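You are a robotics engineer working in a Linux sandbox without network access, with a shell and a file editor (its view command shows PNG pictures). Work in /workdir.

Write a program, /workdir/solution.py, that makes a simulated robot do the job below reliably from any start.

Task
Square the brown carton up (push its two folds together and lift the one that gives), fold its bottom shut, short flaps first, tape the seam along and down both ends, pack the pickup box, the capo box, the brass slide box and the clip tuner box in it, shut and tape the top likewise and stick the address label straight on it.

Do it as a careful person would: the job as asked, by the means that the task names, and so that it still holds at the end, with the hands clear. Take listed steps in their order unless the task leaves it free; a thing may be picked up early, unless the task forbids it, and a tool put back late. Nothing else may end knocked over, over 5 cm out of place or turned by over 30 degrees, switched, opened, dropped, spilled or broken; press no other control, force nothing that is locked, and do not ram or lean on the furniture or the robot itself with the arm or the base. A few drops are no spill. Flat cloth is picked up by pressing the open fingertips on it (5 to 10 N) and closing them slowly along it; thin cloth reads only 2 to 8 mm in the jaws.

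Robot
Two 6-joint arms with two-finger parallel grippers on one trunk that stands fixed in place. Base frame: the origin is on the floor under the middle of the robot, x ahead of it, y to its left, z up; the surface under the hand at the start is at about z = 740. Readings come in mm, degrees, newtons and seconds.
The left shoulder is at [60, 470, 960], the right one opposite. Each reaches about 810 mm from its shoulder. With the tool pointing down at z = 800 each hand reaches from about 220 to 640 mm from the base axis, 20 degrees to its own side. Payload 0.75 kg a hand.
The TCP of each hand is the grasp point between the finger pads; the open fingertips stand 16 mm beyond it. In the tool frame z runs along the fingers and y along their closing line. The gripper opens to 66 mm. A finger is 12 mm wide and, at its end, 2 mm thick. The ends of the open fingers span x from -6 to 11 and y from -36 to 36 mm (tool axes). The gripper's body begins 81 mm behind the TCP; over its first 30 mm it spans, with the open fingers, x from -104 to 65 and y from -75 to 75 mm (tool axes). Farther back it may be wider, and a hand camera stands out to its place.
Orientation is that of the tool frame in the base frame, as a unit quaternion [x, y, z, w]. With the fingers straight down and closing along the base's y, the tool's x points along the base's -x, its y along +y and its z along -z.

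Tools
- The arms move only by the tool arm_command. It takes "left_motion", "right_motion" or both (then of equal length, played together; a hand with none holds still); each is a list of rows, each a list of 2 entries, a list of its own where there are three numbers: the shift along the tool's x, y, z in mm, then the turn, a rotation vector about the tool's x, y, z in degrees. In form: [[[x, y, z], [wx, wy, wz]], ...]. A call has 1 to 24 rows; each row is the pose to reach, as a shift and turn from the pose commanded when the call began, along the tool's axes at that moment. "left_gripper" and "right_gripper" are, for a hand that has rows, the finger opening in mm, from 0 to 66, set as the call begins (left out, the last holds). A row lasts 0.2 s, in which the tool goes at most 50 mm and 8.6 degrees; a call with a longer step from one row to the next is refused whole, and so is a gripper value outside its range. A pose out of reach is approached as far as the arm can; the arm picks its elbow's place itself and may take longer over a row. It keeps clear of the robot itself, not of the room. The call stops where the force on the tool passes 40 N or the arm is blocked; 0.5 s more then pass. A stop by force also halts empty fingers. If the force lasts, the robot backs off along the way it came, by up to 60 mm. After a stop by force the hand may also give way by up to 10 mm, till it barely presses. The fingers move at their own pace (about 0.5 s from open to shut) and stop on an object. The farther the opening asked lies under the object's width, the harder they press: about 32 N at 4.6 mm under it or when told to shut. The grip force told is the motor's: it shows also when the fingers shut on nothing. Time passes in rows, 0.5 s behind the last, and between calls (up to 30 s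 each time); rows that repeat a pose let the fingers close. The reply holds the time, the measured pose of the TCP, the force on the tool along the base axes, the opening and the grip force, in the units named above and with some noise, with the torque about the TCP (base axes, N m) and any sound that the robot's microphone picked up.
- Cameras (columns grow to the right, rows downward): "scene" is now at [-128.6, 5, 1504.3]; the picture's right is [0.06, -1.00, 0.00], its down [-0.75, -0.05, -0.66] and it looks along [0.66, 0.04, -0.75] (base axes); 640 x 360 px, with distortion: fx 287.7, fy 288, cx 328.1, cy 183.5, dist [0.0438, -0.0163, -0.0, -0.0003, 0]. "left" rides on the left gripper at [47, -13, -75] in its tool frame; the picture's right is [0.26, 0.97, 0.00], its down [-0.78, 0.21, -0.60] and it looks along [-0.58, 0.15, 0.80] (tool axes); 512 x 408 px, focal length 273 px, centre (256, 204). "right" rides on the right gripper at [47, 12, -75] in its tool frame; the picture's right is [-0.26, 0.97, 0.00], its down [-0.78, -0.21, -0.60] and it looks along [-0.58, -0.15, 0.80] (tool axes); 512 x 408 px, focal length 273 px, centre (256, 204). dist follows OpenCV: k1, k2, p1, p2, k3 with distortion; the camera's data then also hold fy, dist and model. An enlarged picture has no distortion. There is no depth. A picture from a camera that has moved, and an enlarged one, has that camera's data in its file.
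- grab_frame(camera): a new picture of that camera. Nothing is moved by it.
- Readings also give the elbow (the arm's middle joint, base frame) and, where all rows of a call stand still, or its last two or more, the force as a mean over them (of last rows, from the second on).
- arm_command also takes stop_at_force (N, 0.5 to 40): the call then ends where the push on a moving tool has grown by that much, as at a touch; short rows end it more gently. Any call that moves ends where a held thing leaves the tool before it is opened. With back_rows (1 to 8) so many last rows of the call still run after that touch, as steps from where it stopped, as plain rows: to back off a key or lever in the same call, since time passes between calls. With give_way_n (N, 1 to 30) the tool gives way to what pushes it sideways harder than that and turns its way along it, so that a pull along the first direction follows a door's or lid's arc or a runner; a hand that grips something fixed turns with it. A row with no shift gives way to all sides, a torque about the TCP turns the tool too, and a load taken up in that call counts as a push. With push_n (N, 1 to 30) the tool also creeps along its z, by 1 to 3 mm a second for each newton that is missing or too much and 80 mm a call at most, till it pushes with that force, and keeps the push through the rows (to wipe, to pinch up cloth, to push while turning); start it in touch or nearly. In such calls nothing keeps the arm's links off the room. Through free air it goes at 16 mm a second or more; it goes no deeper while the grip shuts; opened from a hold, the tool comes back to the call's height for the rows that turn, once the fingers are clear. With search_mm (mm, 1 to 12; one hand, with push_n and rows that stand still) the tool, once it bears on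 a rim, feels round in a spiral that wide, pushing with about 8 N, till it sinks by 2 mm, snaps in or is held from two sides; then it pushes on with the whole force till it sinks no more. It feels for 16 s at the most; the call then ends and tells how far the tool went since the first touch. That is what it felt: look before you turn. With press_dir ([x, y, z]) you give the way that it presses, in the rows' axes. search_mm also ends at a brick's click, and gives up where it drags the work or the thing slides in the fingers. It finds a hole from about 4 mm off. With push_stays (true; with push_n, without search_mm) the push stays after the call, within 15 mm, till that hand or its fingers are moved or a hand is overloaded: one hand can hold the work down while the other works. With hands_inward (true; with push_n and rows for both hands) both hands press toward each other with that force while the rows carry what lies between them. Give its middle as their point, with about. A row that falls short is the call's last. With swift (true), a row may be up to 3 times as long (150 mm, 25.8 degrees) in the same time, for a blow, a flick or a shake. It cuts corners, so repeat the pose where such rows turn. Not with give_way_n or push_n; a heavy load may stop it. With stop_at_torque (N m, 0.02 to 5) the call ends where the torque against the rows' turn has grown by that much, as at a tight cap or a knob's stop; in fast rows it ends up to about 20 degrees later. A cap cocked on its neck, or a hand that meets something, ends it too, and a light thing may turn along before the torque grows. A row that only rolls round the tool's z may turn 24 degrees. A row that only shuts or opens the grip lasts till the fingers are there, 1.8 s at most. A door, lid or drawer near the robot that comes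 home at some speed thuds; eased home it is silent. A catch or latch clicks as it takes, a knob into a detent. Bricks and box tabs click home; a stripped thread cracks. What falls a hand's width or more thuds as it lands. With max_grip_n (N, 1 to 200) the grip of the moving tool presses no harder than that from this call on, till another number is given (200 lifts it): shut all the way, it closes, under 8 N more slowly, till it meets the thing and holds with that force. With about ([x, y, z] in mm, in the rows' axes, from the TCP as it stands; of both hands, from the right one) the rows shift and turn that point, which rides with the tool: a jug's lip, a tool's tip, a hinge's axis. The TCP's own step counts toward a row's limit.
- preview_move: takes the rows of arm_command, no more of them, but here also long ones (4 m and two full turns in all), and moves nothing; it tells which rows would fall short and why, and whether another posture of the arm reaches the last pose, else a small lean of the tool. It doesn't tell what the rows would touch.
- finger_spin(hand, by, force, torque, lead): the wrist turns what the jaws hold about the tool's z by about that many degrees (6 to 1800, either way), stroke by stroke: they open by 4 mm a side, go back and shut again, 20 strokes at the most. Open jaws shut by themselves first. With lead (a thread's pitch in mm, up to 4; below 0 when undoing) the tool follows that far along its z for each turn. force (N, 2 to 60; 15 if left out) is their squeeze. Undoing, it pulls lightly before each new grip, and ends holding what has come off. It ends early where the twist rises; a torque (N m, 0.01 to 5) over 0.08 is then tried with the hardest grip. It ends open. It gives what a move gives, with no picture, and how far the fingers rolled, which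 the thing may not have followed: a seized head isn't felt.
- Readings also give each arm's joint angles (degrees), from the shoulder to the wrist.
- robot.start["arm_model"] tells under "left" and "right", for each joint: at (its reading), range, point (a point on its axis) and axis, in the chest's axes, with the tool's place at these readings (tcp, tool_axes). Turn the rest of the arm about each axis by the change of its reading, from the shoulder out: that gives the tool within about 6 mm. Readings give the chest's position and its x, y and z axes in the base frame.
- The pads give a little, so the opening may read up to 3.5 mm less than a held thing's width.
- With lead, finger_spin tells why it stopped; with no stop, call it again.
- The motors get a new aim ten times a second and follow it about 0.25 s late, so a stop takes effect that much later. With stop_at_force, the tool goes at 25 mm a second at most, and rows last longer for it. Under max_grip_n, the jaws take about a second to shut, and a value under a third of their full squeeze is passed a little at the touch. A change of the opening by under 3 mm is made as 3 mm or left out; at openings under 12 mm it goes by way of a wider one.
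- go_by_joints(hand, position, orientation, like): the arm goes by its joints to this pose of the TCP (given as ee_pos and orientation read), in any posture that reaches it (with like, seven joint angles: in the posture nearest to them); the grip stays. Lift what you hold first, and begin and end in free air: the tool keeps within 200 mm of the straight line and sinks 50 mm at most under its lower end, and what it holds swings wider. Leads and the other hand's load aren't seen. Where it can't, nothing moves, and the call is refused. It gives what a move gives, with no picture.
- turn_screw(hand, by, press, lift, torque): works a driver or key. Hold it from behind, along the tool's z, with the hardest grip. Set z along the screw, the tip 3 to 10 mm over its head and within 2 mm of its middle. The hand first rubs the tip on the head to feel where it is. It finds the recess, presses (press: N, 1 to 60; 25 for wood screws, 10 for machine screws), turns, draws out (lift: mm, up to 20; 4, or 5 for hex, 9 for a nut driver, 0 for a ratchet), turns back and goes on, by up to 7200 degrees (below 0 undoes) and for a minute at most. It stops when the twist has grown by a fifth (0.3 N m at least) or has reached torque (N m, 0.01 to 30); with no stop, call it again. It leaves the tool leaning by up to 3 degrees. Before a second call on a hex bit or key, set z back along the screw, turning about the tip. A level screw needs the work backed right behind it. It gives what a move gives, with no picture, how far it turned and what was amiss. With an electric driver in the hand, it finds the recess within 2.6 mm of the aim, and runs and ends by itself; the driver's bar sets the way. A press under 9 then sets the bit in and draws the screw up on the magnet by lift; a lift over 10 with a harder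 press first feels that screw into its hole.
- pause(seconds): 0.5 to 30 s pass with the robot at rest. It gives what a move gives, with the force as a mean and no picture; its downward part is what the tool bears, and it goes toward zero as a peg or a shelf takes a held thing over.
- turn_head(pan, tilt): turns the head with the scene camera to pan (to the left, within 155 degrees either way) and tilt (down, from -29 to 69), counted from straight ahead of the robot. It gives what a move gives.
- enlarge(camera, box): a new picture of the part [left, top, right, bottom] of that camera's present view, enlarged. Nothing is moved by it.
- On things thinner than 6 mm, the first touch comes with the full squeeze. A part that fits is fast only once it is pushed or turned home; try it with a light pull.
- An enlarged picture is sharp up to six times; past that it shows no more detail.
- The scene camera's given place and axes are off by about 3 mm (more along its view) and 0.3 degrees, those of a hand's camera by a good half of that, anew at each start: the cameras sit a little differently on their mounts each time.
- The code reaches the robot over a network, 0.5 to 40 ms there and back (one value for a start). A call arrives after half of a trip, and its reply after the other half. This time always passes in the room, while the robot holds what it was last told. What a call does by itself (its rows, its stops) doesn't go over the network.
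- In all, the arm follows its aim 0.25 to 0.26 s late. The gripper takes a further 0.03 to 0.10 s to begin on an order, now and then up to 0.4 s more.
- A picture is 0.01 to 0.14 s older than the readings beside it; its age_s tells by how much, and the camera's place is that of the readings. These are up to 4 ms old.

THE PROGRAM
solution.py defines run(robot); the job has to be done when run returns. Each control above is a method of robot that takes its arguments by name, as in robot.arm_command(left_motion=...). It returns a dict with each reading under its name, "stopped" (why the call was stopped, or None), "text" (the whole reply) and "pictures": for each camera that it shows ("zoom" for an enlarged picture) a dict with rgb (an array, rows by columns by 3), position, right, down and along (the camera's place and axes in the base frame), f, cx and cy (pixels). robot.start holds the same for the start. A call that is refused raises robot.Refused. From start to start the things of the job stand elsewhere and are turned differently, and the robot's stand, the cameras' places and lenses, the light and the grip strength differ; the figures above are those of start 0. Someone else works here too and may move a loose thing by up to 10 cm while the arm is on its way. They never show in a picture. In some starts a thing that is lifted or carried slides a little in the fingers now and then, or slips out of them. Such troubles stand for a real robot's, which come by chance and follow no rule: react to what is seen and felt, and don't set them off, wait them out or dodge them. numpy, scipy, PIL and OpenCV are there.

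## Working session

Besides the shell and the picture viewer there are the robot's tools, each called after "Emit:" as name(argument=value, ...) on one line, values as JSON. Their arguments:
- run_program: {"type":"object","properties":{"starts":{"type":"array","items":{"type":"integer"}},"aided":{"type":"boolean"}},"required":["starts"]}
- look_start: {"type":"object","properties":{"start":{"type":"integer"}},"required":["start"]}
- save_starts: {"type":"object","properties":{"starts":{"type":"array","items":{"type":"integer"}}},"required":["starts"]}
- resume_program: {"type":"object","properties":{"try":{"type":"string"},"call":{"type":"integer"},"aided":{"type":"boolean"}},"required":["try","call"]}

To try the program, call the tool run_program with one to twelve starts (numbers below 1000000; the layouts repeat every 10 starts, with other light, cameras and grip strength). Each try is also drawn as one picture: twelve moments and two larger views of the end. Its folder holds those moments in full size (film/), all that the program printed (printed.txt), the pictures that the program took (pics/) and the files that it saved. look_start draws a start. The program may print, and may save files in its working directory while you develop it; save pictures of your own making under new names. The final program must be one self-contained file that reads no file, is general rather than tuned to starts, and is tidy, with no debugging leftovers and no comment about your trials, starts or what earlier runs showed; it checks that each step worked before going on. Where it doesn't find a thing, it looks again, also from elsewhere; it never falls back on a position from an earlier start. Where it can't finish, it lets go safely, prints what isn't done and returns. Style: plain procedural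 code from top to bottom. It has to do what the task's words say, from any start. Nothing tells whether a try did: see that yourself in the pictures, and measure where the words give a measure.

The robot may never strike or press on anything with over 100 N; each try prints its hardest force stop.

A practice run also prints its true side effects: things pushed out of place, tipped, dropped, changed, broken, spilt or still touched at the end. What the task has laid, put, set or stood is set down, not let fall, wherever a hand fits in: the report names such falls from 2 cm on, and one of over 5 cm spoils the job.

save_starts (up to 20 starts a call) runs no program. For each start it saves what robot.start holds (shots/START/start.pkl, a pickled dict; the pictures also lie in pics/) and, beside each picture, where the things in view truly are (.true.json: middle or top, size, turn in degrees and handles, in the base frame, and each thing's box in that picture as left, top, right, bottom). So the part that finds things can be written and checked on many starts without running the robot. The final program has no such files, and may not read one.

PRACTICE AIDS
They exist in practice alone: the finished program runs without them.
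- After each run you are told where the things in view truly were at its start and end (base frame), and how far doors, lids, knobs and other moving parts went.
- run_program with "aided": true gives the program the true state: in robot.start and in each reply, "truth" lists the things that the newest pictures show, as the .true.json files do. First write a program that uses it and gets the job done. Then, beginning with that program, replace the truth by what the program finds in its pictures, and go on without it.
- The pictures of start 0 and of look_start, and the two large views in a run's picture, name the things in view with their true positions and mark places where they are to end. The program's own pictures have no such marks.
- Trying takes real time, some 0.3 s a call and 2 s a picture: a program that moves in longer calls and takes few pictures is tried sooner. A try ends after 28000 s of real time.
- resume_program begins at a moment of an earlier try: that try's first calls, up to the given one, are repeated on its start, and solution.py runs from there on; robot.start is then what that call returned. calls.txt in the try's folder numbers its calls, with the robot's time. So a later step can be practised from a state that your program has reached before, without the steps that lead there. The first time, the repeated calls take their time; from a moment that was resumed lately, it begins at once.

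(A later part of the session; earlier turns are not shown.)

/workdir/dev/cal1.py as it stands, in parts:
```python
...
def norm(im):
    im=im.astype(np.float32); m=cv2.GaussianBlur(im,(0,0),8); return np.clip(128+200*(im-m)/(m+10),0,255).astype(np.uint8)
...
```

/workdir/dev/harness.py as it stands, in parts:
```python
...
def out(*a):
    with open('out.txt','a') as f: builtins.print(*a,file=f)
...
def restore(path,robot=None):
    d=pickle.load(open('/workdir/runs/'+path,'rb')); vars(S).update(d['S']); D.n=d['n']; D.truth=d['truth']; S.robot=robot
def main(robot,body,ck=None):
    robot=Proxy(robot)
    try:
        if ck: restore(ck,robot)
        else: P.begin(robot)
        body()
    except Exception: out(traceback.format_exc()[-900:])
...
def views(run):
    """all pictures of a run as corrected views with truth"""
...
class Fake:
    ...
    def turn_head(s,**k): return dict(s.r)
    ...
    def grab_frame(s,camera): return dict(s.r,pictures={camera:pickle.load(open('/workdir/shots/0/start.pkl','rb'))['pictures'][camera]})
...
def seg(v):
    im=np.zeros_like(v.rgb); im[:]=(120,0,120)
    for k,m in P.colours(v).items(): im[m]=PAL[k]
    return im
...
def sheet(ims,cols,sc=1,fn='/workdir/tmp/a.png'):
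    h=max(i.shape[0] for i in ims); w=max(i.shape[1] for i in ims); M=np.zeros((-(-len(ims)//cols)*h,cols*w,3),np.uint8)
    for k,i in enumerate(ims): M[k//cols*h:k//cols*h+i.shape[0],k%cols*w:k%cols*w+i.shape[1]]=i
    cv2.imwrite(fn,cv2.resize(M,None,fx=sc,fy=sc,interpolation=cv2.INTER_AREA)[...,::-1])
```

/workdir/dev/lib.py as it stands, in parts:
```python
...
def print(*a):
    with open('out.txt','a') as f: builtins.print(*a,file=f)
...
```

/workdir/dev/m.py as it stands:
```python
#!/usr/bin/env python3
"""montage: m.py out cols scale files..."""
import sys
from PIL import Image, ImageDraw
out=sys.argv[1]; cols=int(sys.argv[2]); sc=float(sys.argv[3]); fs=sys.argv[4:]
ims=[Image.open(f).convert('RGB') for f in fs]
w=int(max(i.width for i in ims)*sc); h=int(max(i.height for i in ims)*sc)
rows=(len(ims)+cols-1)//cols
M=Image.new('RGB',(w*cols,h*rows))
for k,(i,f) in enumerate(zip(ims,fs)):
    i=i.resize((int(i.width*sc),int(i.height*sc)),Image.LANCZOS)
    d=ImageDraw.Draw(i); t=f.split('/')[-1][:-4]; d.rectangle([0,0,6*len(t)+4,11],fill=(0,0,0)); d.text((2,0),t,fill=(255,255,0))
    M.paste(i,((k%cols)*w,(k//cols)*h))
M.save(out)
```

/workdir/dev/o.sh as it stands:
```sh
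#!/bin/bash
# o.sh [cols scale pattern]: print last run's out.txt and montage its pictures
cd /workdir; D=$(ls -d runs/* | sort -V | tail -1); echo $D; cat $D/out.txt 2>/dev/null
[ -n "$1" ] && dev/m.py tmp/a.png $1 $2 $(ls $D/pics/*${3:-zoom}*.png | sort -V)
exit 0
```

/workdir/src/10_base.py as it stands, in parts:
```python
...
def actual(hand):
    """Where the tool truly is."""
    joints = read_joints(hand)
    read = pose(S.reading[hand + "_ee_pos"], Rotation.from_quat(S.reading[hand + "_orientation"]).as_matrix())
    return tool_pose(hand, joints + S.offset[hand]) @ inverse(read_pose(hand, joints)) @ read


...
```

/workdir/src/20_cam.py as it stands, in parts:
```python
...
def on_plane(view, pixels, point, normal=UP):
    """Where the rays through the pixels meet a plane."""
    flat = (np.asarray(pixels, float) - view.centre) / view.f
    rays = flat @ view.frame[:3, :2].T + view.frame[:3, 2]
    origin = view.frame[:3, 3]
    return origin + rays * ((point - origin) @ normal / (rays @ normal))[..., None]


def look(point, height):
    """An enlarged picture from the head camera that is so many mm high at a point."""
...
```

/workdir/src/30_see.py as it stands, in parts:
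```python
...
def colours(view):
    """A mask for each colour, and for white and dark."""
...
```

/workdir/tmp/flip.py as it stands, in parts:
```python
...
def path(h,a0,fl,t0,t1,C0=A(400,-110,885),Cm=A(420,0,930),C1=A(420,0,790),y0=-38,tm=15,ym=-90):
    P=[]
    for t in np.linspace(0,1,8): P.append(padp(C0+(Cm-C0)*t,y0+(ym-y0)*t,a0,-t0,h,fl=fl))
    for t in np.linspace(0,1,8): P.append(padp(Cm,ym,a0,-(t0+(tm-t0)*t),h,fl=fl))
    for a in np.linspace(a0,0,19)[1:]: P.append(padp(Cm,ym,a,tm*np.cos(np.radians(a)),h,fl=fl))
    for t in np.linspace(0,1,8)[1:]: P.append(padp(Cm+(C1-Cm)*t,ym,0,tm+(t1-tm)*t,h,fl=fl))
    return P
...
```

Emit:
run_program(starts=[100,101,102,103,104,105,106,107,108,109], aided=true)

```text
start 100: the program ran to its end; ended at 139 s after 70 calls; force stops 0; side effects: none; picture: runs/063_start100/film.png
truly, at the start (base frame, mm): brown carton middle [452.0, 88.0, 742.0], turned -81.0 degrees; pickup box middle [623.0, 274.0, 758.0], turned -42.0 degrees; brown carton inside top [408.0, 81.0, 828.0], turned -81.0 degrees; capo box middle [549.0, -303.0, 753.0], turned 36.0 degrees; brass slide box middle [365.0, 306.0, 757.0], turned -17.0 degrees; clip tuner box middle [388.0, -270.0, 755.0], turned 7.0 degrees; address label middle [459.0, 448.0, 815.0], turned -105.0 degrees; brown carton back bottom flap middle [385.0, -94.0, 752.0], turned to 0.0 degrees (shut 90.0, open 0.0); label feeder middle [484.0, 441.0, 777.0], turned -105.0 degrees; brown carton back wall middle [477.0, -80.0, 752.0], turned to 178.0 degrees (shut 90.0, open 0.0); brown carton front bottom flap middle [359.0, 74.0, 742.0], turned to 0.0 degrees (shut 90.0, open 0.0); brown carton left bottom flap middle [358.0, 109.0, 749.0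], turned to 0.0 degrees (shut 90.0, open 0.0); brown carton left wall middle [447.0, 123.0, 749.0], turned to 2.0 degrees (shut 90.0, open 0.0); brown carton back top flap middle [570.0, -66.0, 752.0], turned to 0.0 degrees (shut 90.0, open 0.0); brown carton left top flap middle [536.0, 136.0, 749.0], turned to 0.0 degrees (shut 90.0, open 0.0); brown carton front top flap middle [545.0, 102.0, 742.0], turned to 0.0 degrees (shut 90.0, open 0.0)
truly, at the end (base frame, mm): pickup box middle [623.0, 274.0, 758.0], turned -42.0 degrees; brown carton inside top [408.0, 81.0, 828.0], turned -81.0 degrees; capo box middle [549.0, -303.0, 753.0], turned 36.0 degrees; brass slide box middle [365.0, 306.0, 757.0], turned -17.0 degrees; clip tuner box middle [388.0, -270.0, 755.0], turned 7.0 degrees; address label middle [459.0, 448.0, 815.0], turned -105.0 degrees; label feeder middle [484.0, 441.0, 777.0], turned -105.0 degrees; red tape gun middle [516.0, -443.0, 769.0], turned 5.0 degrees
truly, parts that move: brown carton back bottom flap turns from 90 (shut) to 0 (open) degrees: 0 at the start, 0 to 0 on the way, 0 at the end; brown carton back wall turns from 90 (shut) to 0 (open) degrees: 178 at the start, 178 to 178 on the way, 178 at the end; brown carton front bottom flap turns from 90 (shut) to 0 (open) degrees: 0 at the start, 0 to 0 on the way, 0 at the end; brown carton left bottom flap turns from 90 (shut) to 0 (open) degrees: 0 at the start, 0 to 0 on the way, 0 at the end; brown carton left wall turns from 90 (shut) to 0 (open) degrees: 2 at the start, 2 to 2 on the way, 2 at the end; brown carton back top flap turns from 90 (shut) to 0 (open) degrees: 0 at the start, 0 to 0 on the way, 0 at the end; brown carton left top flap turns from 90 (shut) to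 0 (open) degrees: 0 at the start, 0 to 0 on the way, 0 at the end; brown carton front top flap turns from 90 (shut) to 0 (open) degrees: 0 at the start, 0 to 0 on the way, 0 at the end

start 101: the program ran to its end; ended at 138 s after 70 calls; force stops 0; side effects: none; picture: runs/063_start101/film.png
truly, at the start (base frame, mm): brown carton middle [394.0, 128.0, 742.0], turned -119.0 degrees; pickup box middle [364.0, 333.0, 758.0], turned -177.0 degrees; brown carton inside top [355.0, 149.0, 828.0], turned -119.0 degrees; capo box middle [449.0, -220.0, 753.0], turned 6.0 degrees; brass slide box middle [232.0, 295.0, 757.0], turned -11.0 degrees; clip tuner box middle [233.0, -230.0, 755.0], turned -13.0 degrees; address label middle [399.0, 473.0, 815.0], turned -66.0 degrees; brown carton back wall middle [313.0, -21.0, 752.0], turned to 178.0 degrees (shut 90.0, open 0.0); brown carton back bottom flap middle [230.0, 24.0, 752.0], turned to 0.0 degrees (shut 90.0, open 0.0); brown carton back top flap middle [395.0, -66.0, 752.0], turned to 0.0 degrees (shut 90.0, open 0.0); brown carton front bottom flap middle [312.0, 173.0, 742.0], turned to 0.0 degrees (shut 90.0, open 0.0); brown carton left wall middle [411.0, 159.0, 749.0], turned to 2.0 degrees (shut 90.0, open 0.0); brown carton left bottom flap middle [332.0, 202.0, 749.0], turned to 0.0 degrees (shut 90.0, open 0.0); brown carton front top flap middle [477.0, 83.0, 742.0], turned to 0.0 degrees (shut 90.0, open 0.0); label feeder middle [422.0, 483.0, 777.0], turned -66.0 degrees; brown carton left top flap middle [490.0, 116.0, 749.0], turned to 0.0 degrees (shut 90.0, open 0.0)
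truly, at the end (base frame, mm): pickup box middle [364.0, 333.0, 758.0], turned -177.0 degrees; brown carton inside top [355.0, 149.0, 828.0], turned -119.0 degrees; capo box middle [449.0, -220.0, 753.0], turned 6.0 degrees; brass slide box middle [232.0, 295.0, 757.0], turned -11.0 degrees; clip tuner box middle [233.0, -230.0, 755.0], turned -13.0 degrees; address label middle [399.0, 473.0, 815.0], turned -66.0 degrees; label feeder middle [422.0, 483.0, 777.0], turned -66.0 degrees; red tape gun middle [393.0, -387.0, 769.0], turned -6.0 degrees
truly, parts that move: brown carton back wall turns from 90 (shut) to 0 (open) degrees: 178 at the start, 178 to 178 on the way, 178 at the end; brown carton back bottom flap turns from 90 (shut) to 0 (open) degrees: 0 at the start, 0 to 0 on the way, 0 at the end; brown carton back top flap turns from 90 (shut) to 0 (open) degrees: 0 at the start, 0 to 0 on the way, 0 at the end; brown carton front bottom flap turns from 90 (shut) to 0 (open) degrees: 0 at the start, 0 to 0 on the way, 0 at the end; brown carton left wall turns from 90 (shut) to 0 (open) degrees: 2 at the start, 2 to 2 on the way, 2 at the end; brown carton left bottom flap turns from 90 (shut) to 0 (open) degrees: 0 at the start, 0 to 0 on the way, 0 at the end; brown carton front top flap turns from 90 (shut) to 0 (open) degrees: 0 at the start, 0 to 0 on the way, 0 at the end; brown carton left top flap turns from 90 (shut) to 0 (open) degrees: 0 at the start, 0 to 0 on the way, 0 at the end

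start 102: the program ran to its end; ended at 140 s after 71 calls; force stops 0; side effects: none; picture: runs/063_start102/film.png
truly, at the start (base frame, mm): brown carton middle [420.0, 72.0, 742.0], turned -101.0 degrees; pickup box middle [352.0, 341.0, 758.0], turned -57.0 degrees; brown carton inside top [377.0, 80.0, 828.0], turned -101.0 degrees; capo box middle [453.0, -356.0, 753.0], turned -169.0 degrees; brass slide box middle [680.0, 151.0, 757.0], turned -177.0 degrees; clip tuner box middle [350.0, -269.0, 755.0], turned -77.0 degrees; address label middle [565.0, 333.0, 815.0], turned -66.0 degrees; brown carton back bottom flap middle [297.0, -78.0, 752.0], turned to 0.0 degrees (shut 90.0, open 0.0); brown carton back wall middle [389.0, -95.0, 752.0], turned to 178.0 degrees (shut 90.0, open 0.0); brown carton back top flap middle [482.0, -113.0, 752.0], turned to 0.0 degrees (shut 90.0, open 0.0); brown carton left bottom flap middle [338.0, 123.0, 749.0], turned to 0.0 degrees (shut 90.0, open 0.0); brown carton left wall middle [427.0, 106.0, 749.0], turned to 2.0 degrees (shut 90.0, open 0.0); brown carton front bottom flap middle [328.0, 89.0, 742.0], turned to 0.0 degrees (shut 90.0, open 0.0); brown carton left top flap middle [515.0, 90.0, 749.0], turned to 0.0 degrees (shut 90.0, open 0.0); brown carton front top flap middle [513.0, 54.0, 742.0], turned to 0.0 degrees (shut 90.0, open 0.0); label feeder middle [589.0, 344.0, 777.0], turned -66.0 degrees
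truly, at the end (base frame, mm): pickup box middle [352.0, 341.0, 758.0], turned -57.0 degrees; brown carton inside top [377.0, 80.0, 828.0], turned -101.0 degrees; capo box middle [453.0, -356.0, 753.0], turned -169.0 degrees; brass slide box middle [680.0, 151.0, 757.0], turned -177.0 degrees; clip tuner box middle [350.0, -269.0, 755.0], turned -77.0 degrees; address label middle [565.0, 333.0, 815.0], turned -66.0 degrees; red tape gun middle [532.0, -490.0, 769.0], turned -3.0 degrees
truly, parts that move: brown carton back bottom flap turns from 90 (shut) to 0 (open) degrees: 0 at the start, 0 to 0 on the way, 0 at the end; brown carton back wall turns from 90 (shut) to 0 (open) degrees: 178 at the start, 178 to 178 on the way, 178 at the end; brown carton back top flap turns from 90 (shut) to 0 (open) degrees: 0 at the start, 0 to 0 on the way, 0 at the end; brown carton left bottom flap turns from 90 (shut) to 0 (open) degrees: 0 at the start, 0 to 0 on the way, 0 at the end; brown carton left wall turns from 90 (shut) to 0 (open) degrees: 2 at the start, 2 to 2 on the way, 2 at the end; brown carton front bottom flap turns from 90 (shut) to 0 (open) degrees: 0 at the start, 0 to 0 on the way, 0 at the end; brown carton left top flap turns from 90 (shut) to 0 (open) degrees: 0 at the start, 0 to 0 on the way, 0 at the end; brown carton front top flap turns from 90 (shut) to 0 (open) degrees: 0 at the start, 0 to 0 on the way, 0 at the end

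start 103: the program ran to its end; ended at 141 s after 73 calls; force stops 2, the hardest at 43 N; side effects: none; picture: runs/063_start103/film.png
truly, at the start (base frame, mm): brown carton middle [440.0, 135.0, 742.0], turned -90.0 degrees; pickup box middle [465.0, 320.0, 758.0], turned -2.0 degrees; brown carton inside top [395.0, 135.0, 828.0], turned -90.0 degrees; capo box middle [465.0, -218.0, 753.0], turned 2.0 degrees; brass slide box middle [353.0, 358.0, 757.0], turned -42.0 degrees; clip tuner box middle [340.0, -225.0, 755.0], turned 4.0 degrees; address label middle [475.0, 440.0, 815.0], turned -90.0 degrees; brown carton back bottom flap middle [346.0, -35.0, 752.0], turned to 0.0 degrees (shut 90.0, open 0.0); brown carton back wall middle [440.0, -35.0, 752.0], turned to 178.0 degrees (shut 90.0, open 0.0); label feeder middle [501.0, 440.0, 777.0], turned -90.0 degrees; brown carton left bottom flap middle [350.0, 170.0, 749.0], turned to 0.0 degrees (shut 90.0, open 0.0); brown carton front bottom flap middle [346.0, 135.0, 742.0], turned to 0.0 degrees (shut 90.0, open 0.0); brown carton left wall middle [440.0, 170.0, 749.0], turned to 2.0 degrees (shut 90.0, open 0.0); brown carton back top flap middle [534.0, -35.0, 752.0], turned to 0.0 degrees (shut 90.0, open 0.0); brown carton left top flap middle [530.0, 170.0, 749.0], turned to 0.0 degrees (shut 90.0, open 0.0); brown carton front top flap middle [534.0, 135.0, 742.0], turned to 0.0 degrees (shut 90.0, open 0.0)
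truly, at the end (base frame, mm): pickup box middle [465.0, 320.0, 758.0], turned -2.0 degrees; brown carton inside top [395.0, 135.0, 828.0], turned -90.0 degrees; capo box middle [465.0, -218.0, 753.0], turned 2.0 degrees; brass slide box middle [353.0, 358.0, 757.0], turned -42.0 degrees; clip tuner box middle [340.0, -225.0, 755.0], turned 4.0 degrees; address label middle [475.0, 440.0, 815.0], turned -90.0 degrees; label feeder middle [501.0, 440.0, 777.0], turned -90.0 degrees; red tape gun middle [464.0, -356.0, 769.0], turned 10.0 degrees
truly, parts that move: brown carton back bottom flap turns from 90 (shut) to 0 (open) degrees: 0 at the start, 0 to 0 on the way, 0 at the end; brown carton back wall turns from 90 (shut) to 0 (open) degrees: 178 at the start, 178 to 178 on the way, 178 at the end; brown carton left bottom flap turns from 90 (shut) to 0 (open) degrees: 0 at the start, 0 to 0 on the way, 0 at the end; brown carton front bottom flap turns from 90 (shut) to 0 (open) degrees: 0 at the start, 0 to 0 on the way, 0 at the end; brown carton left wall turns from 90 (shut) to 0 (open) degrees: 2 at the start, 2 to 2 on the way, 2 at the end; brown carton back top flap turns from 90 (shut) to 0 (open) degrees: 0 at the start, 0 to 0 on the way, 0 at the end; brown carton left top flap turns from 90 (shut) to 0 (open) degrees: 0 at the start, 0 to 0 on the way, 0 at the end; brown carton front top flap turns from 90 (shut) to 0 (open) degrees: 0 at the start, 0 to 0 on the way, 0 at the end

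start 104: the program ran to its end; ended at 139 s after 70 calls; force stops 0; side effects: none; picture: runs/063_start104/film.png
truly, at the start (base frame, mm): brown carton middle [371.0, 101.0, 742.0], turned -91.0 degrees; pickup box middle [402.0, 328.0, 758.0], turned -13.0 degrees; brown carton inside top [326.0, 102.0, 828.0], turned -91.0 degrees; capo box middle [461.0, -228.0, 753.0], turned 4.0 degrees; brass slide box middle [346.0, 428.0, 757.0], turned 152.0 degrees; clip tuner box middle [343.0, -226.0, 755.0], turned 158.0 degrees; address label middle [558.0, 421.0, 815.0], turned -121.0 degrees; brown carton back bottom flap middle [274.0, -67.0, 752.0], turned to 0.0 degrees (shut 90.0, open 0.0); brown carton back wall middle [368.0, -68.0, 752.0], turned to 178.0 degrees (shut 90.0, open 0.0); brown carton front bottom flap middle [277.0, 103.0, 742.0], turned to 0.0 degrees (shut 90.0, open 0.0); brown carton left bottom flap middle [281.0, 138.0, 749.0], turned to 0.0 degrees (shut 90.0, open 0.0); brown carton left wall middle [371.0, 137.0, 749.0], turned to 2.0 degrees (shut 90.0, open 0.0); brown carton back top flap middle [461.0, -70.0, 752.0], turned to 0.0 degrees (shut 90.0, open 0.0); brown carton left top flap middle [461.0, 135.0, 749.0], turned to 0.0 degrees (shut 90.0, open 0.0); label feeder middle [581.0, 408.0, 777.0], turned -121.0 degrees; brown carton front top flap middle [465.0, 100.0, 742.0], turned to 0.0 degrees (shut 90.0, open 0.0)
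truly, at the end (base frame, mm): pickup box middle [402.0, 328.0, 758.0], turned -13.0 degrees; brown carton inside top [326.0, 102.0, 828.0], turned -91.0 degrees; capo box middle [461.0, -228.0, 753.0], turned 4.0 degrees; brass slide box middle [346.0, 428.0, 757.0], turned 152.0 degrees; clip tuner box middle [343.0, -226.0, 755.0], turned 158.0 degrees; address label middle [558.0, 421.0, 815.0], turned -121.0 degrees; red tape gun middle [496.0, -397.0, 769.0], turned 21.0 degrees
truly, parts that move: brown carton back bottom flap turns from 90 (shut) to 0 (open) degrees: 0 at the start, 0 to 0 on the way, 0 at the end; brown carton back wall turns from 90 (shut) to 0 (open) degrees: 178 at the start, 178 to 178 on the way, 178 at the end; brown carton front bottom flap turns from 90 (shut) to 0 (open) degrees: 0 at the start, 0 to 0 on the way, 0 at the end; brown carton left bottom flap turns from 90 (shut) to 0 (open) degrees: 0 at the start, 0 to 0 on the way, 0 at the end; brown carton left wall turns from 90 (shut) to 0 (open) degrees: 2 at the start, 2 to 2 on the way, 2 at the end; brown carton back top flap turns from 90 (shut) to 0 (open) degrees: 0 at the start, 0 to 0 on the way, 0 at the end; brown carton left top flap turns from 90 (shut) to 0 (open) degrees: 0 at the start, 0 to 0 on the way, 0 at the end; brown carton front top flap turns from 90 (shut) to 0 (open) degrees: 0 at the start, 0 to 0 on the way, 0 at the end

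start 105: the program ran to its end; ended at 140 s after 71 calls; force stops 0; side effects: none; picture: runs/063_start105/film.png
truly, at the start (base frame, mm): brown carton middle [490.0, 135.0, 742.0], turned -90.0 degrees; pickup box middle [515.0, 320.0, 758.0], turned -2.0 degrees; brown carton inside top [445.0, 135.0, 828.0], turned -90.0 degrees; capo box middle [515.0, -218.0, 753.0], turned 2.0 degrees; brass slide box middle [379.0, 356.0, 757.0], turned -10.0 degrees; clip tuner box middle [390.0, -225.0, 755.0], turned 4.0 degrees; address label middle [525.0, 440.0, 815.0], turned -90.0 degrees; brown carton back bottom flap middle [396.0, -35.0, 752.0], turned to 0.0 degrees (shut 90.0, open 0.0); brown carton back wall middle [490.0, -35.0, 752.0], turned to 178.0 degrees (shut 90.0, open 0.0); label feeder middle [551.0, 440.0, 777.0], turned -90.0 degrees; brown carton left bottom flap middle [400.0, 170.0, 749.0], turned to 0.0 degrees (shut 90.0, open 0.0); brown carton left wall middle [490.0, 170.0, 749.0], turned to 2.0 degrees (shut 90.0, open 0.0); brown carton front bottom flap middle [396.0, 135.0, 742.0], turned to 0.0 degrees (shut 90.0, open 0.0); brown carton back top flap middle [584.0, -35.0, 752.0], turned to 0.0 degrees (shut 90.0, open 0.0); brown carton left top flap middle [580.0, 170.0, 749.0], turned to 0.0 degrees (shut 90.0, open 0.0); brown carton front top flap middle [584.0, 135.0, 742.0], turned to 0.0 degrees (shut 90.0, open 0.0)
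truly, at the end (base frame, mm): brown carton middle [490.0, 135.0, 742.0], turned -90.0 degrees; pickup box middle [515.0, 320.0, 758.0], turned -2.0 degrees; brown carton inside top [445.0, 135.0, 828.0], turned -90.0 degrees; capo box middle [515.0, -218.0, 753.0], turned 2.0 degrees; brass slide box middle [379.0, 356.0, 757.0], turned -10.0 degrees; clip tuner box middle [386.0, -296.0, 755.0], turned 13.0 degrees; address label middle [525.0, 440.0, 815.0], turned -90.0 degrees; label feeder middle [551.0, 440.0, 777.0], turned -90.0 degrees; red tape gun middle [514.0, -356.0, 769.0], turned 10.0 degrees
truly, parts that move: brown carton back bottom flap turns from 90 (shut) to 0 (open) degrees: 0 at the start, 0 to 0 on the way, 0 at the end; brown carton back wall turns from 90 (shut) to 0 (open) degrees: 178 at the start, 178 to 178 on the way, 178 at the end; brown carton left bottom flap turns from 90 (shut) to 0 (open) degrees: 0 at the start, 0 to 0 on the way, 0 at the end; brown carton left wall turns from 90 (shut) to 0 (open) degrees: 2 at the start, 2 to 2 on the way, 2 at the end; brown carton front bottom flap turns from 90 (shut) to 0 (open) degrees: 0 at the start, 0 to 0 on the way, 0 at the end; brown carton back top flap turns from 90 (shut) to 0 (open) degrees: 0 at the start, 0 to 0 on the way, 0 at the end; brown carton left top flap turns from 90 (shut) to 0 (open) degrees: 0 at the start, 0 to 0 on the way, 0 at the end; brown carton front top flap turns from 90 (shut) to 0 (open) degrees: 0 at the start, 0 to 0 on the way, 0 at the end

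start 106: the program ran to its end; ended at 140 s after 71 calls; force stops 0; side effects: none; picture: runs/063_start106/film.png
truly, at the start (base frame, mm): brown carton middle [476.0, 102.0, 742.0], turned -96.0 degrees; pickup box middle [508.0, 316.0, 758.0], turned 30.0 degrees; brown carton inside top [432.0, 107.0, 828.0], turned -96.0 degrees; capo box middle [403.0, -223.0, 753.0], turned -11.0 degrees; brass slide box middle [394.0, 286.0, 757.0], turned -25.0 degrees; clip tuner box middle [306.0, -239.0, 755.0], turned -98.0 degrees; address label middle [440.0, 471.0, 815.0], turned -74.0 degrees; brown carton back bottom flap middle [366.0, -57.0, 752.0], turned to 0.0 degrees (shut 90.0, open 0.0); brown carton left bottom flap middle [390.0, 147.0, 749.0], turned to 0.0 degrees (shut 90.0, open 0.0); brown carton back wall middle [459.0, -67.0, 752.0], turned to 178.0 degrees (shut 90.0, open 0.0); brown carton left wall middle [480.0, 137.0, 749.0], turned to 2.0 degrees (shut 90.0, open 0.0); brown carton front bottom flap middle [383.0, 112.0, 742.0], turned to 0.0 degrees (shut 90.0, open 0.0); label feeder middle [465.0, 478.0, 777.0], turned -74.0 degrees; brown carton left top flap middle [569.0, 128.0, 749.0], turned to 0.0 degrees (shut 90.0, open 0.0); brown carton front top flap middle [570.0, 93.0, 742.0], turned to 0.0 degrees (shut 90.0, open 0.0); brown carton back top flap middle [552.0, -76.0, 752.0], turned to 0.0 degrees (shut 90.0, open 0.0)
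truly, at the end (base frame, mm): brown carton middle [476.0, 102.0, 742.0], turned -96.0 degrees; pickup box middle [508.0, 316.0, 758.0], turned 30.0 degrees; brown carton inside top [432.0, 107.0, 828.0], turned -96.0 degrees; capo box middle [403.0, -223.0, 753.0], turned -11.0 degrees; brass slide box middle [394.0, 286.0, 757.0], turned -25.0 degrees; clip tuner box middle [306.0, -239.0, 755.0], turned -98.0 degrees; address label middle [440.0, 471.0, 815.0], turned -74.0 degrees; label feeder middle [465.0, 478.0, 777.0], turned -74.0 degrees
truly, parts that move: brown carton back bottom flap turns from 90 (shut) to 0 (open) degrees: 0 at the start, 0 to 0 on the way, 0 at the end; brown carton left bottom flap turns from 90 (shut) to 0 (open) degrees: 0 at the start, 0 to 0 on the way, 0 at the end; brown carton back wall turns from 90 (shut) to 0 (open) degrees: 178 at the start, 178 to 178 on the way, 178 at the end; brown carton left wall turns from 90 (shut) to 0 (open) degrees: 2 at the start, 2 to 2 on the way, 2 at the end; brown carton front bottom flap turns from 90 (shut) to 0 (open) degrees: 0 at the start, 0 to 0 on the way, 0 at the end; brown carton left top flap turns from 90 (shut) to 0 (open) degrees: 0 at the start, 0 to 0 on the way, 0 at the end; brown carton front top flap turns from 90 (shut) to 0 (open) degrees: 0 at the start, 0 to 0 on the way, 0 at the end; brown carton back top flap turns from 90 (shut) to 0 (open) degrees: 0 at the start, 0 to 0 on the way, 0 at the end

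start 107: the program ran to its end; ended at 139 s after 70 calls; force stops 0; side effects: none; picture: runs/063_start107/film.png
truly, at the start (base frame, mm): brown carton middle [390.0, 135.0, 742.0], turned -90.0 degrees; pickup box middle [314.0, 406.0, 758.0], turned -5.0 degrees; brown carton inside top [345.0, 135.0, 828.0], turned -90.0 degrees; capo box middle [415.0, -218.0, 753.0], turned 2.0 degrees; brass slide box middle [384.0, 296.0, 757.0], turned 150.0 degrees; clip tuner box middle [290.0, -225.0, 755.0], turned 4.0 degrees; address label middle [425.0, 440.0, 815.0], turned -90.0 degrees; brown carton back bottom flap middle [296.0, -35.0, 752.0], turned to 0.0 degrees (shut 90.0, open 0.0); label feeder middle [451.0, 440.0, 777.0], turned -90.0 degrees; brown carton back wall middle [390.0, -35.0, 752.0], turned to 178.0 degrees (shut 90.0, open 0.0); brown carton front bottom flap middle [296.0, 135.0, 742.0], turned to 0.0 degrees (shut 90.0, open 0.0); brown carton left wall middle [390.0, 170.0, 749.0], turned to 2.0 degrees (shut 90.0, open 0.0); brown carton left bottom flap middle [300.0, 170.0, 749.0], turned to 0.0 degrees (shut 90.0, open 0.0); brown carton back top flap middle [484.0, -35.0, 752.0], turned to 0.0 degrees (shut 90.0, open 0.0); brown carton left top flap middle [480.0, 170.0, 749.0], turned to 0.0 degrees (shut 90.0, open 0.0); brown carton front top flap middle [484.0, 135.0, 742.0], turned to 0.0 degrees (shut 90.0, open 0.0)
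truly, at the end (base frame, mm): pickup box middle [314.0, 406.0, 758.0], turned -5.0 degrees; brown carton inside top [345.0, 135.0, 828.0], turned -90.0 degrees; capo box middle [415.0, -218.0, 753.0], turned 2.0 degrees; brass slide box middle [384.0, 296.0, 757.0], turned 150.0 degrees; clip tuner box middle [290.0, -225.0, 755.0], turned 4.0 degrees; address label middle [425.0, 440.0, 815.0], turned -90.0 degrees; label feeder middle [451.0, 440.0, 777.0], turned -90.0 degrees; red tape gun middle [414.0, -356.0, 769.0], turned 10.0 degrees
truly, parts that move: brown carton back bottom flap turns from 90 (shut) to 0 (open) degrees: 0 at the start, 0 to 0 on the way, 0 at the end; brown carton back wall turns from 90 (shut) to 0 (open) degrees: 178 at the start, 178 to 178 on the way, 178 at the end; brown carton front bottom flap turns from 90 (shut) to 0 (open) degrees: 0 at the start, 0 to 0 on the way, 0 at the end; brown carton left wall turns from 90 (shut) to 0 (open) degrees: 2 at the start, 2 to 2 on the way, 2 at the end; brown carton left bottom flap turns from 90 (shut) to 0 (open) degrees: 0 at the start, 0 to 0 on the way, 0 at the end; brown carton back top flap turns from 90 (shut) to 0 (open) degrees: 0 at the start, 0 to 0 on the way, 0 at the end; brown carton left top flap turns from 90 (shut) to 0 (open) degrees: 0 at the start, 0 to 0 on the way, 0 at the end; brown carton front top flap turns from 90 (shut) to 0 (open) degrees: 0 at the start, 0 to 0 on the way, 0 at the end

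start 108: the program ran to its end; ended at 139 s after 70 calls; force stops 0; side effects: none; picture: runs/063_start108/film.png
truly, at the start (base frame, mm): brown carton middle [340.0, 135.0, 742.0], turned -90.0 degrees; pickup box middle [365.0, 320.0, 758.0], turned -2.0 degrees; brown carton inside top [295.0, 135.0, 828.0], turned -90.0 degrees; capo box middle [365.0, -218.0, 753.0], turned 2.0 degrees; brass slide box middle [241.0, 356.0, 757.0], turned -155.0 degrees; clip tuner box middle [240.0, -225.0, 755.0], turned 4.0 degrees; address label middle [375.0, 440.0, 815.0], turned -90.0 degrees; label feeder middle [401.0, 440.0, 777.0], turned -90.0 degrees; brown carton back bottom flap middle [246.0, -35.0, 752.0], turned to 0.0 degrees (shut 90.0, open 0.0); brown carton back wall middle [340.0, -35.0, 752.0], turned to 178.0 degrees (shut 90.0, open 0.0); brown carton back top flap middle [434.0, -35.0, 752.0], turned to 0.0 degrees (shut 90.0, open 0.0); brown carton front bottom flap middle [246.0, 135.0, 742.0], turned to 0.0 degrees (shut 90.0, open 0.0); brown carton left wall middle [340.0, 170.0, 749.0], turned to 2.0 degrees (shut 90.0, open 0.0); brown carton left bottom flap middle [250.0, 170.0, 749.0], turned to 0.0 degrees (shut 90.0, open 0.0); brown carton left top flap middle [430.0, 170.0, 749.0], turned to 0.0 degrees (shut 90.0, open 0.0); brown carton front top flap middle [434.0, 135.0, 742.0], turned to 0.0 degrees (shut 90.0, open 0.0)
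truly, at the end (base frame, mm): pickup box middle [365.0, 320.0, 758.0], turned -2.0 degrees; brown carton inside top [295.0, 135.0, 828.0], turned -90.0 degrees; capo box middle [365.0, -218.0, 753.0], turned 2.0 degrees; brass slide box middle [241.0, 356.0, 757.0], turned -155.0 degrees; clip tuner box middle [240.0, -225.0, 755.0], turned 4.0 degrees; address label middle [375.0, 440.0, 815.0], turned -90.0 degrees; label feeder middle [401.0, 440.0, 777.0], turned -90.0 degrees; red tape gun middle [364.0, -356.0, 769.0], turned 10.0 degrees
truly, parts that move: brown carton back bottom flap turns from 90 (shut) to 0 (open) degrees: 0 at the start, 0 to 0 on the way, 0 at the end; brown carton back wall turns from 90 (shut) to 0 (open) degrees: 178 at the start, 178 to 178 on the way, 178 at the end; brown carton back top flap turns from 90 (shut) to 0 (open) degrees: 0 at the start, 0 to 0 on the way, 0 at the end; brown carton front bottom flap turns from 90 (shut) to 0 (open) degrees: 0 at the start, 0 to 0 on the way, 0 at the end; brown carton left wall turns from 90 (shut) to 0 (open) degrees: 2 at the start, 2 to 2 on the way, 2 at the end; brown carton left bottom flap turns from 90 (shut) to 0 (open) degrees: 0 at the start, 0 to 0 on the way, 0 at the end; brown carton left top flap turns from 90 (shut) to 0 (open) degrees: 0 at the start, 0 to 0 on the way, 0 at the end; brown carton front top flap turns from 90 (shut) to 0 (open) degrees: 0 at the start, 0 to 0 on the way, 0 at the end

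start 109: the program ran to its end; ended at 140 s after 70 calls; force stops 0; side effects: none; picture: runs/063_start109/film.png
truly, at the start (base frame, mm): brown carton middle [427.0, 97.0, 742.0], turned -91.0 degrees; pickup box middle [424.0, 334.0, 758.0], turned 10.0 degrees; brown carton inside top [382.0, 97.0, 828.0], turned -91.0 degrees; capo box middle [505.0, -228.0, 753.0], turned 5.0 degrees; brass slide box middle [318.0, 352.0, 757.0], turned 159.0 degrees; clip tuner box middle [310.0, -243.0, 755.0], turned -8.0 degrees; address label middle [582.0, 398.0, 815.0], turned -91.0 degrees; brown carton back bottom flap middle [331.0, -72.0, 752.0], turned to 0.0 degrees (shut 90.0, open 0.0); brown carton back wall middle [425.0, -73.0, 752.0], turned to 178.0 degrees (shut 90.0, open 0.0); brown carton left wall middle [427.0, 132.0, 749.0], turned to 2.0 degrees (shut 90.0, open 0.0); brown carton left bottom flap middle [337.0, 133.0, 749.0], turned to 0.0 degrees (shut 90.0, open 0.0); label feeder middle [608.0, 397.0, 777.0], turned -91.0 degrees; brown carton front bottom flap middle [333.0, 98.0, 742.0], turned to 0.0 degrees (shut 90.0, open 0.0); brown carton left top flap middle [517.0, 131.0, 749.0], turned to 0.0 degrees (shut 90.0, open 0.0); brown carton back top flap middle [519.0, -74.0, 752.0], turned to 0.0 degrees (shut 90.0, open 0.0); brown carton front top flap middle [520.0, 96.0, 742.0], turned to 0.0 degrees (shut 90.0, open 0.0)
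truly, at the end (base frame, mm): pickup box middle [424.0, 334.0, 758.0], turned 10.0 degrees; brown carton inside top [382.0, 97.0, 828.0], turned -91.0 degrees; capo box middle [505.0, -228.0, 753.0], turned 5.0 degrees; brass slide box middle [318.0, 352.0, 757.0], turned 159.0 degrees; clip tuner box middle [310.0, -243.0, 755.0], turned -8.0 degrees; address label middle [582.0, 398.0, 815.0], turned -91.0 degrees
truly, parts that move: brown carton back bottom flap turns from 90 (shut) to 0 (open) degrees: 0 at the start, 0 to 0 on the way, 0 at the end; brown carton back wall turns from 90 (shut) to 0 (open) degrees: 178 at the start, 178 to 178 on the way, 178 at the end; brown carton left wall turns from 90 (shut) to 0 (open) degrees: 2 at the start, 2 to 2 on the way, 2 at the end; brown carton left bottom flap turns from 90 (shut) to 0 (open) degrees: 0 at the start, 0 to 0 on the way, 0 at the end; brown carton front bottom flap turns from 90 (shut) to 0 (open) degrees: 0 at the start, 0 to 0 on the way, 0 at the end; brown carton left top flap turns from 90 (shut) to 0 (open) degrees: 0 at the start, 0 to 0 on the way, 0 at the end; brown carton back top flap turns from 90 (shut) to 0 (open) degrees: 0 at the start, 0 to 0 on the way, 0 at the end; brown carton front top flap turns from 90 (shut) to 0 (open) degrees: 0 at the start, 0 to 0 on the way, 0 at the end
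```

```bash
cd /workdir && for s in 100 101 102 103 104 105 106 107 108 109; do tail -n +2 runs/063_start$s/out.txt | grep -v CKPT; done; sed -i 's/062_start/063_start/g' dev/evalsee.py; python3 dev/evalsee.py
```

```text
14 err 0.21 touch [ 324.6  249.8  740.   520.3  263.5  740.3  324.5 -216.   739.6  486.1 -251.8  740.1] head [ 4.3 -4.6  2.4]
14 err 0.19 touch [ 261.6  238.6  740.3  557.   249.4  739.9  319.2 -255.7  739.8  581.1 -246.8  740.1] head [ 1.6 -1.6  0.4]
14 err 0.25 touch [ 297.9  248.4  739.9  560.   220.   740.3  277.9 -256.3  740.2  527.1 -282.9  739.3] head [-0.4  0.9  1.9]
  [47] STOP stopped in row 7 (left hand): the force on the tool passed its limit at 41 N (the readings are from after the stop); the commanded pose is now the measured one
  [60] STOP stopped in row 7 (right hand): the force on the tool passed its limit at 43 N (the readings are from after the stop); the commanded pose is now the measured one
14 err 0.38 touch [ 587.3  300.3  740.3  588.4 -246.8  739.6] head [-7.6  0.8 -5.1]
14 err 0.18 touch [ 298.9  256.5  740.5  558.   247.   739.9  285.7 -267.   740.2  591.6 -250.5  739.4] head [-0.8  1.1 -2. ]
14 err 0.23 touch [ 325.5  273.5  740.   380.9  296.7  740.2  327.8 -271.2  739.9  415.4 -227.1  740. ] head [ 0.7 -7.4 -3. ]
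14 err 0.17 touch [ 298.8  250.2  740.   559.3  261.2  740.3  278.6 -308.2  740.   558.1 -244.2  739.6] head [-2.5 -1.9  0.1]
14 err 0.21 touch [ 296.7  286.9  740.2  584.2  259.3  739.7  308.5 -301.4  739.9  557.2 -250.2  740.1] head [3.9 4.4 1.1]
14 err 0.21 touch [ 275.8  290.4  740.2  557.   254.9  739.7  322.5 -284.9  739.9  559.7 -252.4  740.1] head [5.  2.6 4. ]
14 err 0.37 touch [ 297.3  254.8  740.6  561.4  257.3  739.7  267.6 -300.1  739.9  616.2 -286.5  739.8] head [-2.4  2.2 -1. ]
100 gun[ 2.2 -1.5 -0.5] pick[ 1.2 -0.1  1.1] capo[ 1.3 -2.4 -0.6] clip[ 2.4 -1.5 -0.9] bras[ 1.3 -1.5 -0.2] labe[ 1.2 -0.3  0.7] cart[ 1.1 -2.2  0.5] 0.5
MISSING clip tuner
101 gun[ 2.7 -0.4 -0.8] pick[ 1.8  2.  -0.1] capo[ 1.3 -1.2 -0.6] bras[2.9 1.3 3.7] labe[  1.8   2.1 179.9] 0.5
102 gun[-2.8 -6.7 -0.7] pick[ 0.6 -5.1 -0.7] capo[-0.5 -6.7 -0. ] clip[-1.7 -6.2  0.1] bras[ 0.7 -5.2 -3.2] labe[ -0.7  -5.7 179.9] cart[-0.6 -6.8  0.9] 0.5
103 gun[-2.9 -1.5 -0.2] pick[-6.5  0.1  0.2] capo[-3.  -3.1  0.1] clip[-3.  -1.7 -0.3] bras[-5.8 -0.   0.2] labe[-7.   0.2  0.6] cart[-5.5 -2.   1. ] 0.5
104 gun[ 3.5 -4.7  0.4] pick[-0.5 -3.   0.8] capo[ 3.4 -4.  -1.6] clip[ 2.6 -3.8 -1. ] bras[ 0.8 -3.7  1.4] labe[-0.5 -2.8  1. ] cart[-2.  -4.4  1.3] 0.5
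105 gun[ 3.4 -2.4 -0.4] pick[ 2.6 -0.2  0.5] capo[ 2.9 -3.8 -0.4] clip[ 3.2 -2.2  0.3] bras[ 3.7 -0.8  0.5] labe[ 211.1 -386.    90. ] cart[ 1.5 -2.7  1. ] 0.5
106 pick[2.2 1.  0.4] capo[ 3.4 -1.6 -0.1] clip[ 0.8  0.1 -1.3] bras[2.5 0.2 1.3] labe[  0.3   0.6 179.4] cart[ 0.9 -0.6  1.3] 0.4
107 gun[ 0.3 -7.2 -0.2] pick[ 2.3 -5.3  0.7] capo[ 1.2 -8.1 -1.3] clip[ 0.8 -5.9 -1.7] bras[ 2.8 -6.6  0.2] labe[ 1.6 -6.1 -0.8] cart[ 1.1 -7.1  0.5] 0.5
108 gun[2.5 2.3 0.7] pick[ 3.  -0.9  0.1] capo[ 3.3 -2.3 -0.8] clip[ 1.2  0.3 -2.5] bras[ 3.5 -0.9 -0.6] labe[ 2.6 -1.6 -0.3] cart[-0.4 -2.2  1.5] 0.5
109 pick[-7.7  0.7  0.6] capo[-4.9  0.4  0.7] clip[-4.1 -0.9 -1.6] bras[-7.  -0.8  0.7] labe[  -7.5    0.3 -179.3] cart[-6.4 -1.2  1.2] 0.4
```

```bash
cd /workdir && sed -n 44,50p runs/063_start103/calls.txt | cut -c1-260; python3 - <<'E'
import sys; sys.path.insert(0,'/workdir/dev')
from harness import *
from prog import *
from builtins import print
restore('063_start103/ck_cal.pkl')
V=[v for v in views('063_start103') if v.kind=='zoom']
print([v.n for v in V])
sheet([V[3].rgb,seg(V[3]),V[5].rgb,seg(V[5])],2)
E
```

```text
44 86.3 s enlarge
45 89.7 s arm_command
46 91.9 s arm_command
47 93.7 s arm_command
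48 95.2 s arm_command
49 95.9 s go_by_joints
50 99.0 s arm_command
[7, 8, 9, 44, 51, 57, 64, 70, 71, 72, 73]
```

View /workdir/tmp/a.png

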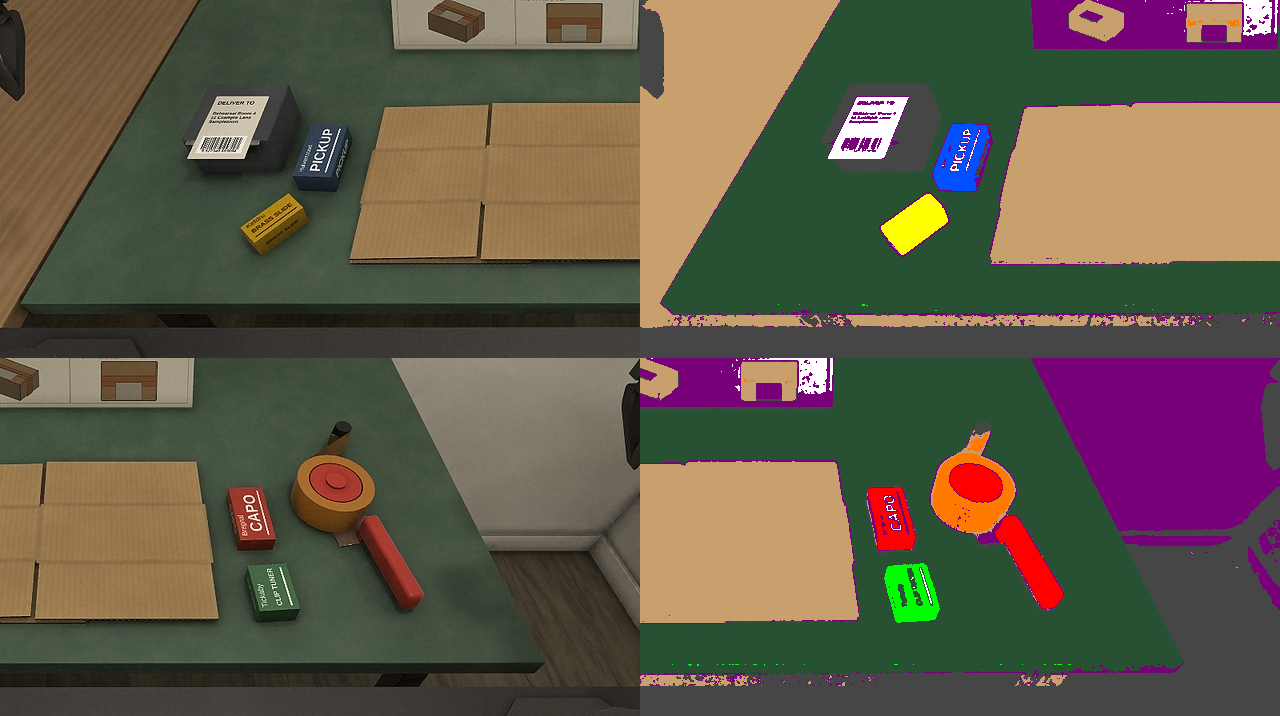

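```bash
cd /workdir && python3 - <<'E'
import sys; sys.path.insert(0,'/workdir/dev')
from harness import *
from prog import *
from builtins import print
restore('063_start103/ck_cal.pkl')
V=[v for v in views('063_start103') if v.kind=='zoom']
for hand,view in (('left',V[3]),('right',V[5])):
    bare = cv2.distanceTransform(colours(view)["table"].astype(np.uint8), cv2.DIST_L2, 3)
    spots = on_plane(view, np.argwhere(bare > 26)[::5, ::-1], UP * TABLE)
    print(sorted(spots, key=lambda spot: np.linalg.norm(spot[:2] - vec(1, SIDE[hand]) * (300,250)))[:2], on_plane(view,[[300,327]],UP*833),on_plane(view,[[300,304]],UP*740))
E
ls runs/063_start103/ runs/063_start103/film; cat runs/063_start103/printed.txt | head
```

```text
[array([274.8, 274.2, 740. ]), array([280.3, 279.4, 740. ])] [[172.2 259.2 833. ]] [[242.6 302.7 740. ]]
[array([ 274.4, -262.8,  740. ]), array([ 275.7, -265.6,  740. ])] [[ 175.5 -212.6  833. ]] [[ 246.4 -248.   740. ]]
runs/063_start103/:
calls.txt
ck_cal.pkl
film
film.png
out.txt
pics
printed.txt
solution.py
views.pkl

runs/063_start103/film:
00_0s.png
01_10s.png
02_23s.png
03_34s.png
04_46s.png
05_60s.png
06_75s.png
07_90s.png
08_103s.png
09_116s.png
10_130s.png
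11_141s.png
```

```bash
cd /workdir && cat > solution.py <<'E'
import sys; sys.path.insert(0,'/workdir/dev')
from harness import *
from prog import *
def body():
    S.reading=S.robot.start; out(S.robot.start['text'][:900]); S.head_error=np.eye(4)
    for h in HANDS: out(actual(h))
    S.robot.grab_frame(camera='left'); look(vec(270,274,850),500)
    S.robot.turn_head(pan=150,tilt=-25)
def run(robot): main(robot,body,'063_start103/ck_cal.pkl')
E
```

```text
(no output)
```

Emit:
resume_program(try="063_start103", call=47)

```text
start 103: the program ran to its end; ended at 97 s after 3 calls; force stops 1, the hardest at 41 N; side effects: none; picture: runs/064_start103/film.png
truly, at the start (base frame, mm): brown carton middle [440.0, 135.0, 742.0], turned -90.0 degrees; pickup box middle [465.0, 320.0, 758.0], turned -2.0 degrees; brown carton inside top [395.0, 135.0, 828.0], turned -90.0 degrees; capo box middle [465.0, -218.0, 753.0], turned 2.0 degrees; brass slide box middle [353.0, 358.0, 757.0], turned -42.0 degrees; clip tuner box middle [340.0, -225.0, 755.0], turned 4.0 degrees; address label middle [475.0, 440.0, 815.0], turned -90.0 degrees; brown carton back bottom flap middle [346.0, -35.0, 752.0], turned to 0.0 degrees (shut 90.0, open 0.0); brown carton back wall middle [440.0, -35.0, 752.0], turned to 178.0 degrees (shut 90.0, open 0.0); label feeder middle [501.0, 440.0, 777.0], turned -90.0 degrees; brown carton left bottom flap middle [350.0, 170.0, 749.0], turned to 0.0 degrees (shut 90.0, open 0.0); brown carton front bottom flap middle [346.0, 135.0, 742.0], turned to 0.0 degrees (shut 90.0, open 0.0); brown carton left wall middle [440.0, 170.0, 749.0], turned to 2.0 degrees (shut 90.0, open 0.0); brown carton back top flap middle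 [534.0, -35.0, 752.0], turned to 0.0 degrees (shut 90.0, open 0.0); brown carton left top flap middle [530.0, 170.0, 749.0], turned to 0.0 degrees (shut 90.0, open 0.0); brown carton front top flap middle [534.0, 135.0, 742.0], turned to 0.0 degrees (shut 90.0, open 0.0)
truly, at the end (base frame, mm): pickup box middle [465.0, 320.0, 758.0], turned -2.0 degrees; brown carton inside top [395.0, 135.0, 828.0], turned -90.0 degrees; capo box middle [465.0, -218.0, 753.0], turned 2.0 degrees; brass slide box middle [353.0, 358.0, 757.0], turned -42.0 degrees; clip tuner box middle [340.0, -225.0, 755.0], turned 4.0 degrees; address label middle [475.0, 440.0, 815.0], turned -90.0 degrees; brown carton left bottom flap middle [350.0, 170.0, 749.0], turned to 0.0 degrees (shut 90.0, open 0.0); brown carton front bottom flap middle [346.0, 135.0, 742.0], turned to 0.0 degrees (shut 90.0, open 0.0); brown carton left wall middle [440.0, 170.0, 749.0], turned to 2.0 degrees (shut 90.0, open 0.0); brown carton left top flap middle [530.0, 170.0, 749.0], turned to 0.0 degrees (shut 90.0, open 0.0); label feeder middle [501.0, 440.0, 777.0], turned -90.0 degrees; brown carton front top flap middle [534.0, 135.0, 742.0], turned to 0.0 degrees (shut 90.0, open 0.0); brown carton back bottom flap middle [346.0, -35.0, 752.0], turned to 0.0 degrees (shut 90.0, open 0.0); brown carton back wall middle [440.0, -35.0, 752.0], turned to 178.0 degrees (shut 90.0, open 0.0); brown carton right bottom flap middle [350.0, -70.0, 745.0], turned to -0.0 degrees (shut 90.0, open 0.0); brown carton right wall middle [440.0, -70.0, 745.0], turned to 2.0 degrees (shut 90.0, open 0.0)
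truly, parts that move: brown carton back bottom flap turns from 90 (shut) to 0 (open) degrees: 0 at the start, 0 to 0 on the way, 0 at the end; brown carton back wall turns from 90 (shut) to 0 (open) degrees: 178 at the start, 178 to 178 on the way, 178 at the end; brown carton left bottom flap turns from 90 (shut) to 0 (open) degrees: 0 at the start, 0 to 0 on the way, 0 at the end; brown carton front bottom flap turns from 90 (shut) to 0 (open) degrees: 0 at the start, 0 to 0 on the way, 0 at the end; brown carton left wall turns from 90 (shut) to 0 (open) degrees: 2 at the start, 2 to 2 on the way, 2 at the end; brown carton back top flap turns from 90 (shut) to 0 (open) degrees: 0 at the start, 0 to 0 on the way, 0 at the end; brown carton left top flap turns from 90 (shut) to 0 (open) degrees: 0 at the start, 0 to 0 on the way, 0 at the end; brown carton front top flap turns from 90 (shut) to 0 (open) degrees: 0 at the start, 0 to 0 on the way, 0 at the end
```

```bash
cd /workdir && dev/o.sh; D=$(ls -d runs/* | sort -V | tail -1); ls $D/pics | tail -4; dev/m.py tmp/a.png 2 1 $(ls $D/pics/*.png | sort -V | tail -2)
```

```text
runs/064_start103
time_s: 93.7
left_ee_pos: [273.1, 261.7, 755.8]
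left_orientation: [0.028, 0.999, -0.01, 0.035]
left_force: [-1.3, 1.1, 0.0]
left_mean force: [-7.55, 6.47, 37.8]
left_ft_torque: [-0.06, -0.05, 0.06]
left_finger_gap: 0.0
left_gripper_force: 0.1
left_joint angles: [45.6, 18.9, 0.0, 135.1, -5.0, 22.5, 46.9]
left_elbow: [167.0, 360.0, 1225.1]
right_ee_pos: [269.9, -498.4, 1099.3]
right_orientation: [0.001, 1.0, -0.001, 0.003]
right_force: [1.0, 0.9, 1.1]
right_mean force: [0.04, 0.63, -2.05]
right_ft_torque: [-0.06, 0.07, -0.04]
right_finger_gap: 66.0
right_gripper_force: 0.0
right_joint angles: [-7.7, -27.5, 0.0, 108.8, -0.1, 98.4, -7.6]
right_elbow: [-24.9, -459.2, 1254.1]
left joints allow a turn about the tool's z of: [220.0, -130.0]
chest position: [0.0, -0.1, 960.1]
chest axes: [[1.0, 0.0, 0.0], [0.0, 1.0, 0.0], [0.0, 0.0, 1.0]]
head pan, tilt: [-0.1, 45.0]
stops so far: 1, the hardest 
[[ -1.   -0.   -0.  273.2]
 [ -0.    1.    0.  274.1]
 [  0.    0.   -1.  757.2]
 [  0.    0.    0.    1. ]]
[[  -1.    -0.     0.   269.2]
 [  -0.     1.    -0.  -499.4]
 [  -0.    -0.    -1.  1099.4]
 [   0.     0.     0.     1. ]]
062_left.json
062_left.png
063_zoom.json
063_zoom.png
```

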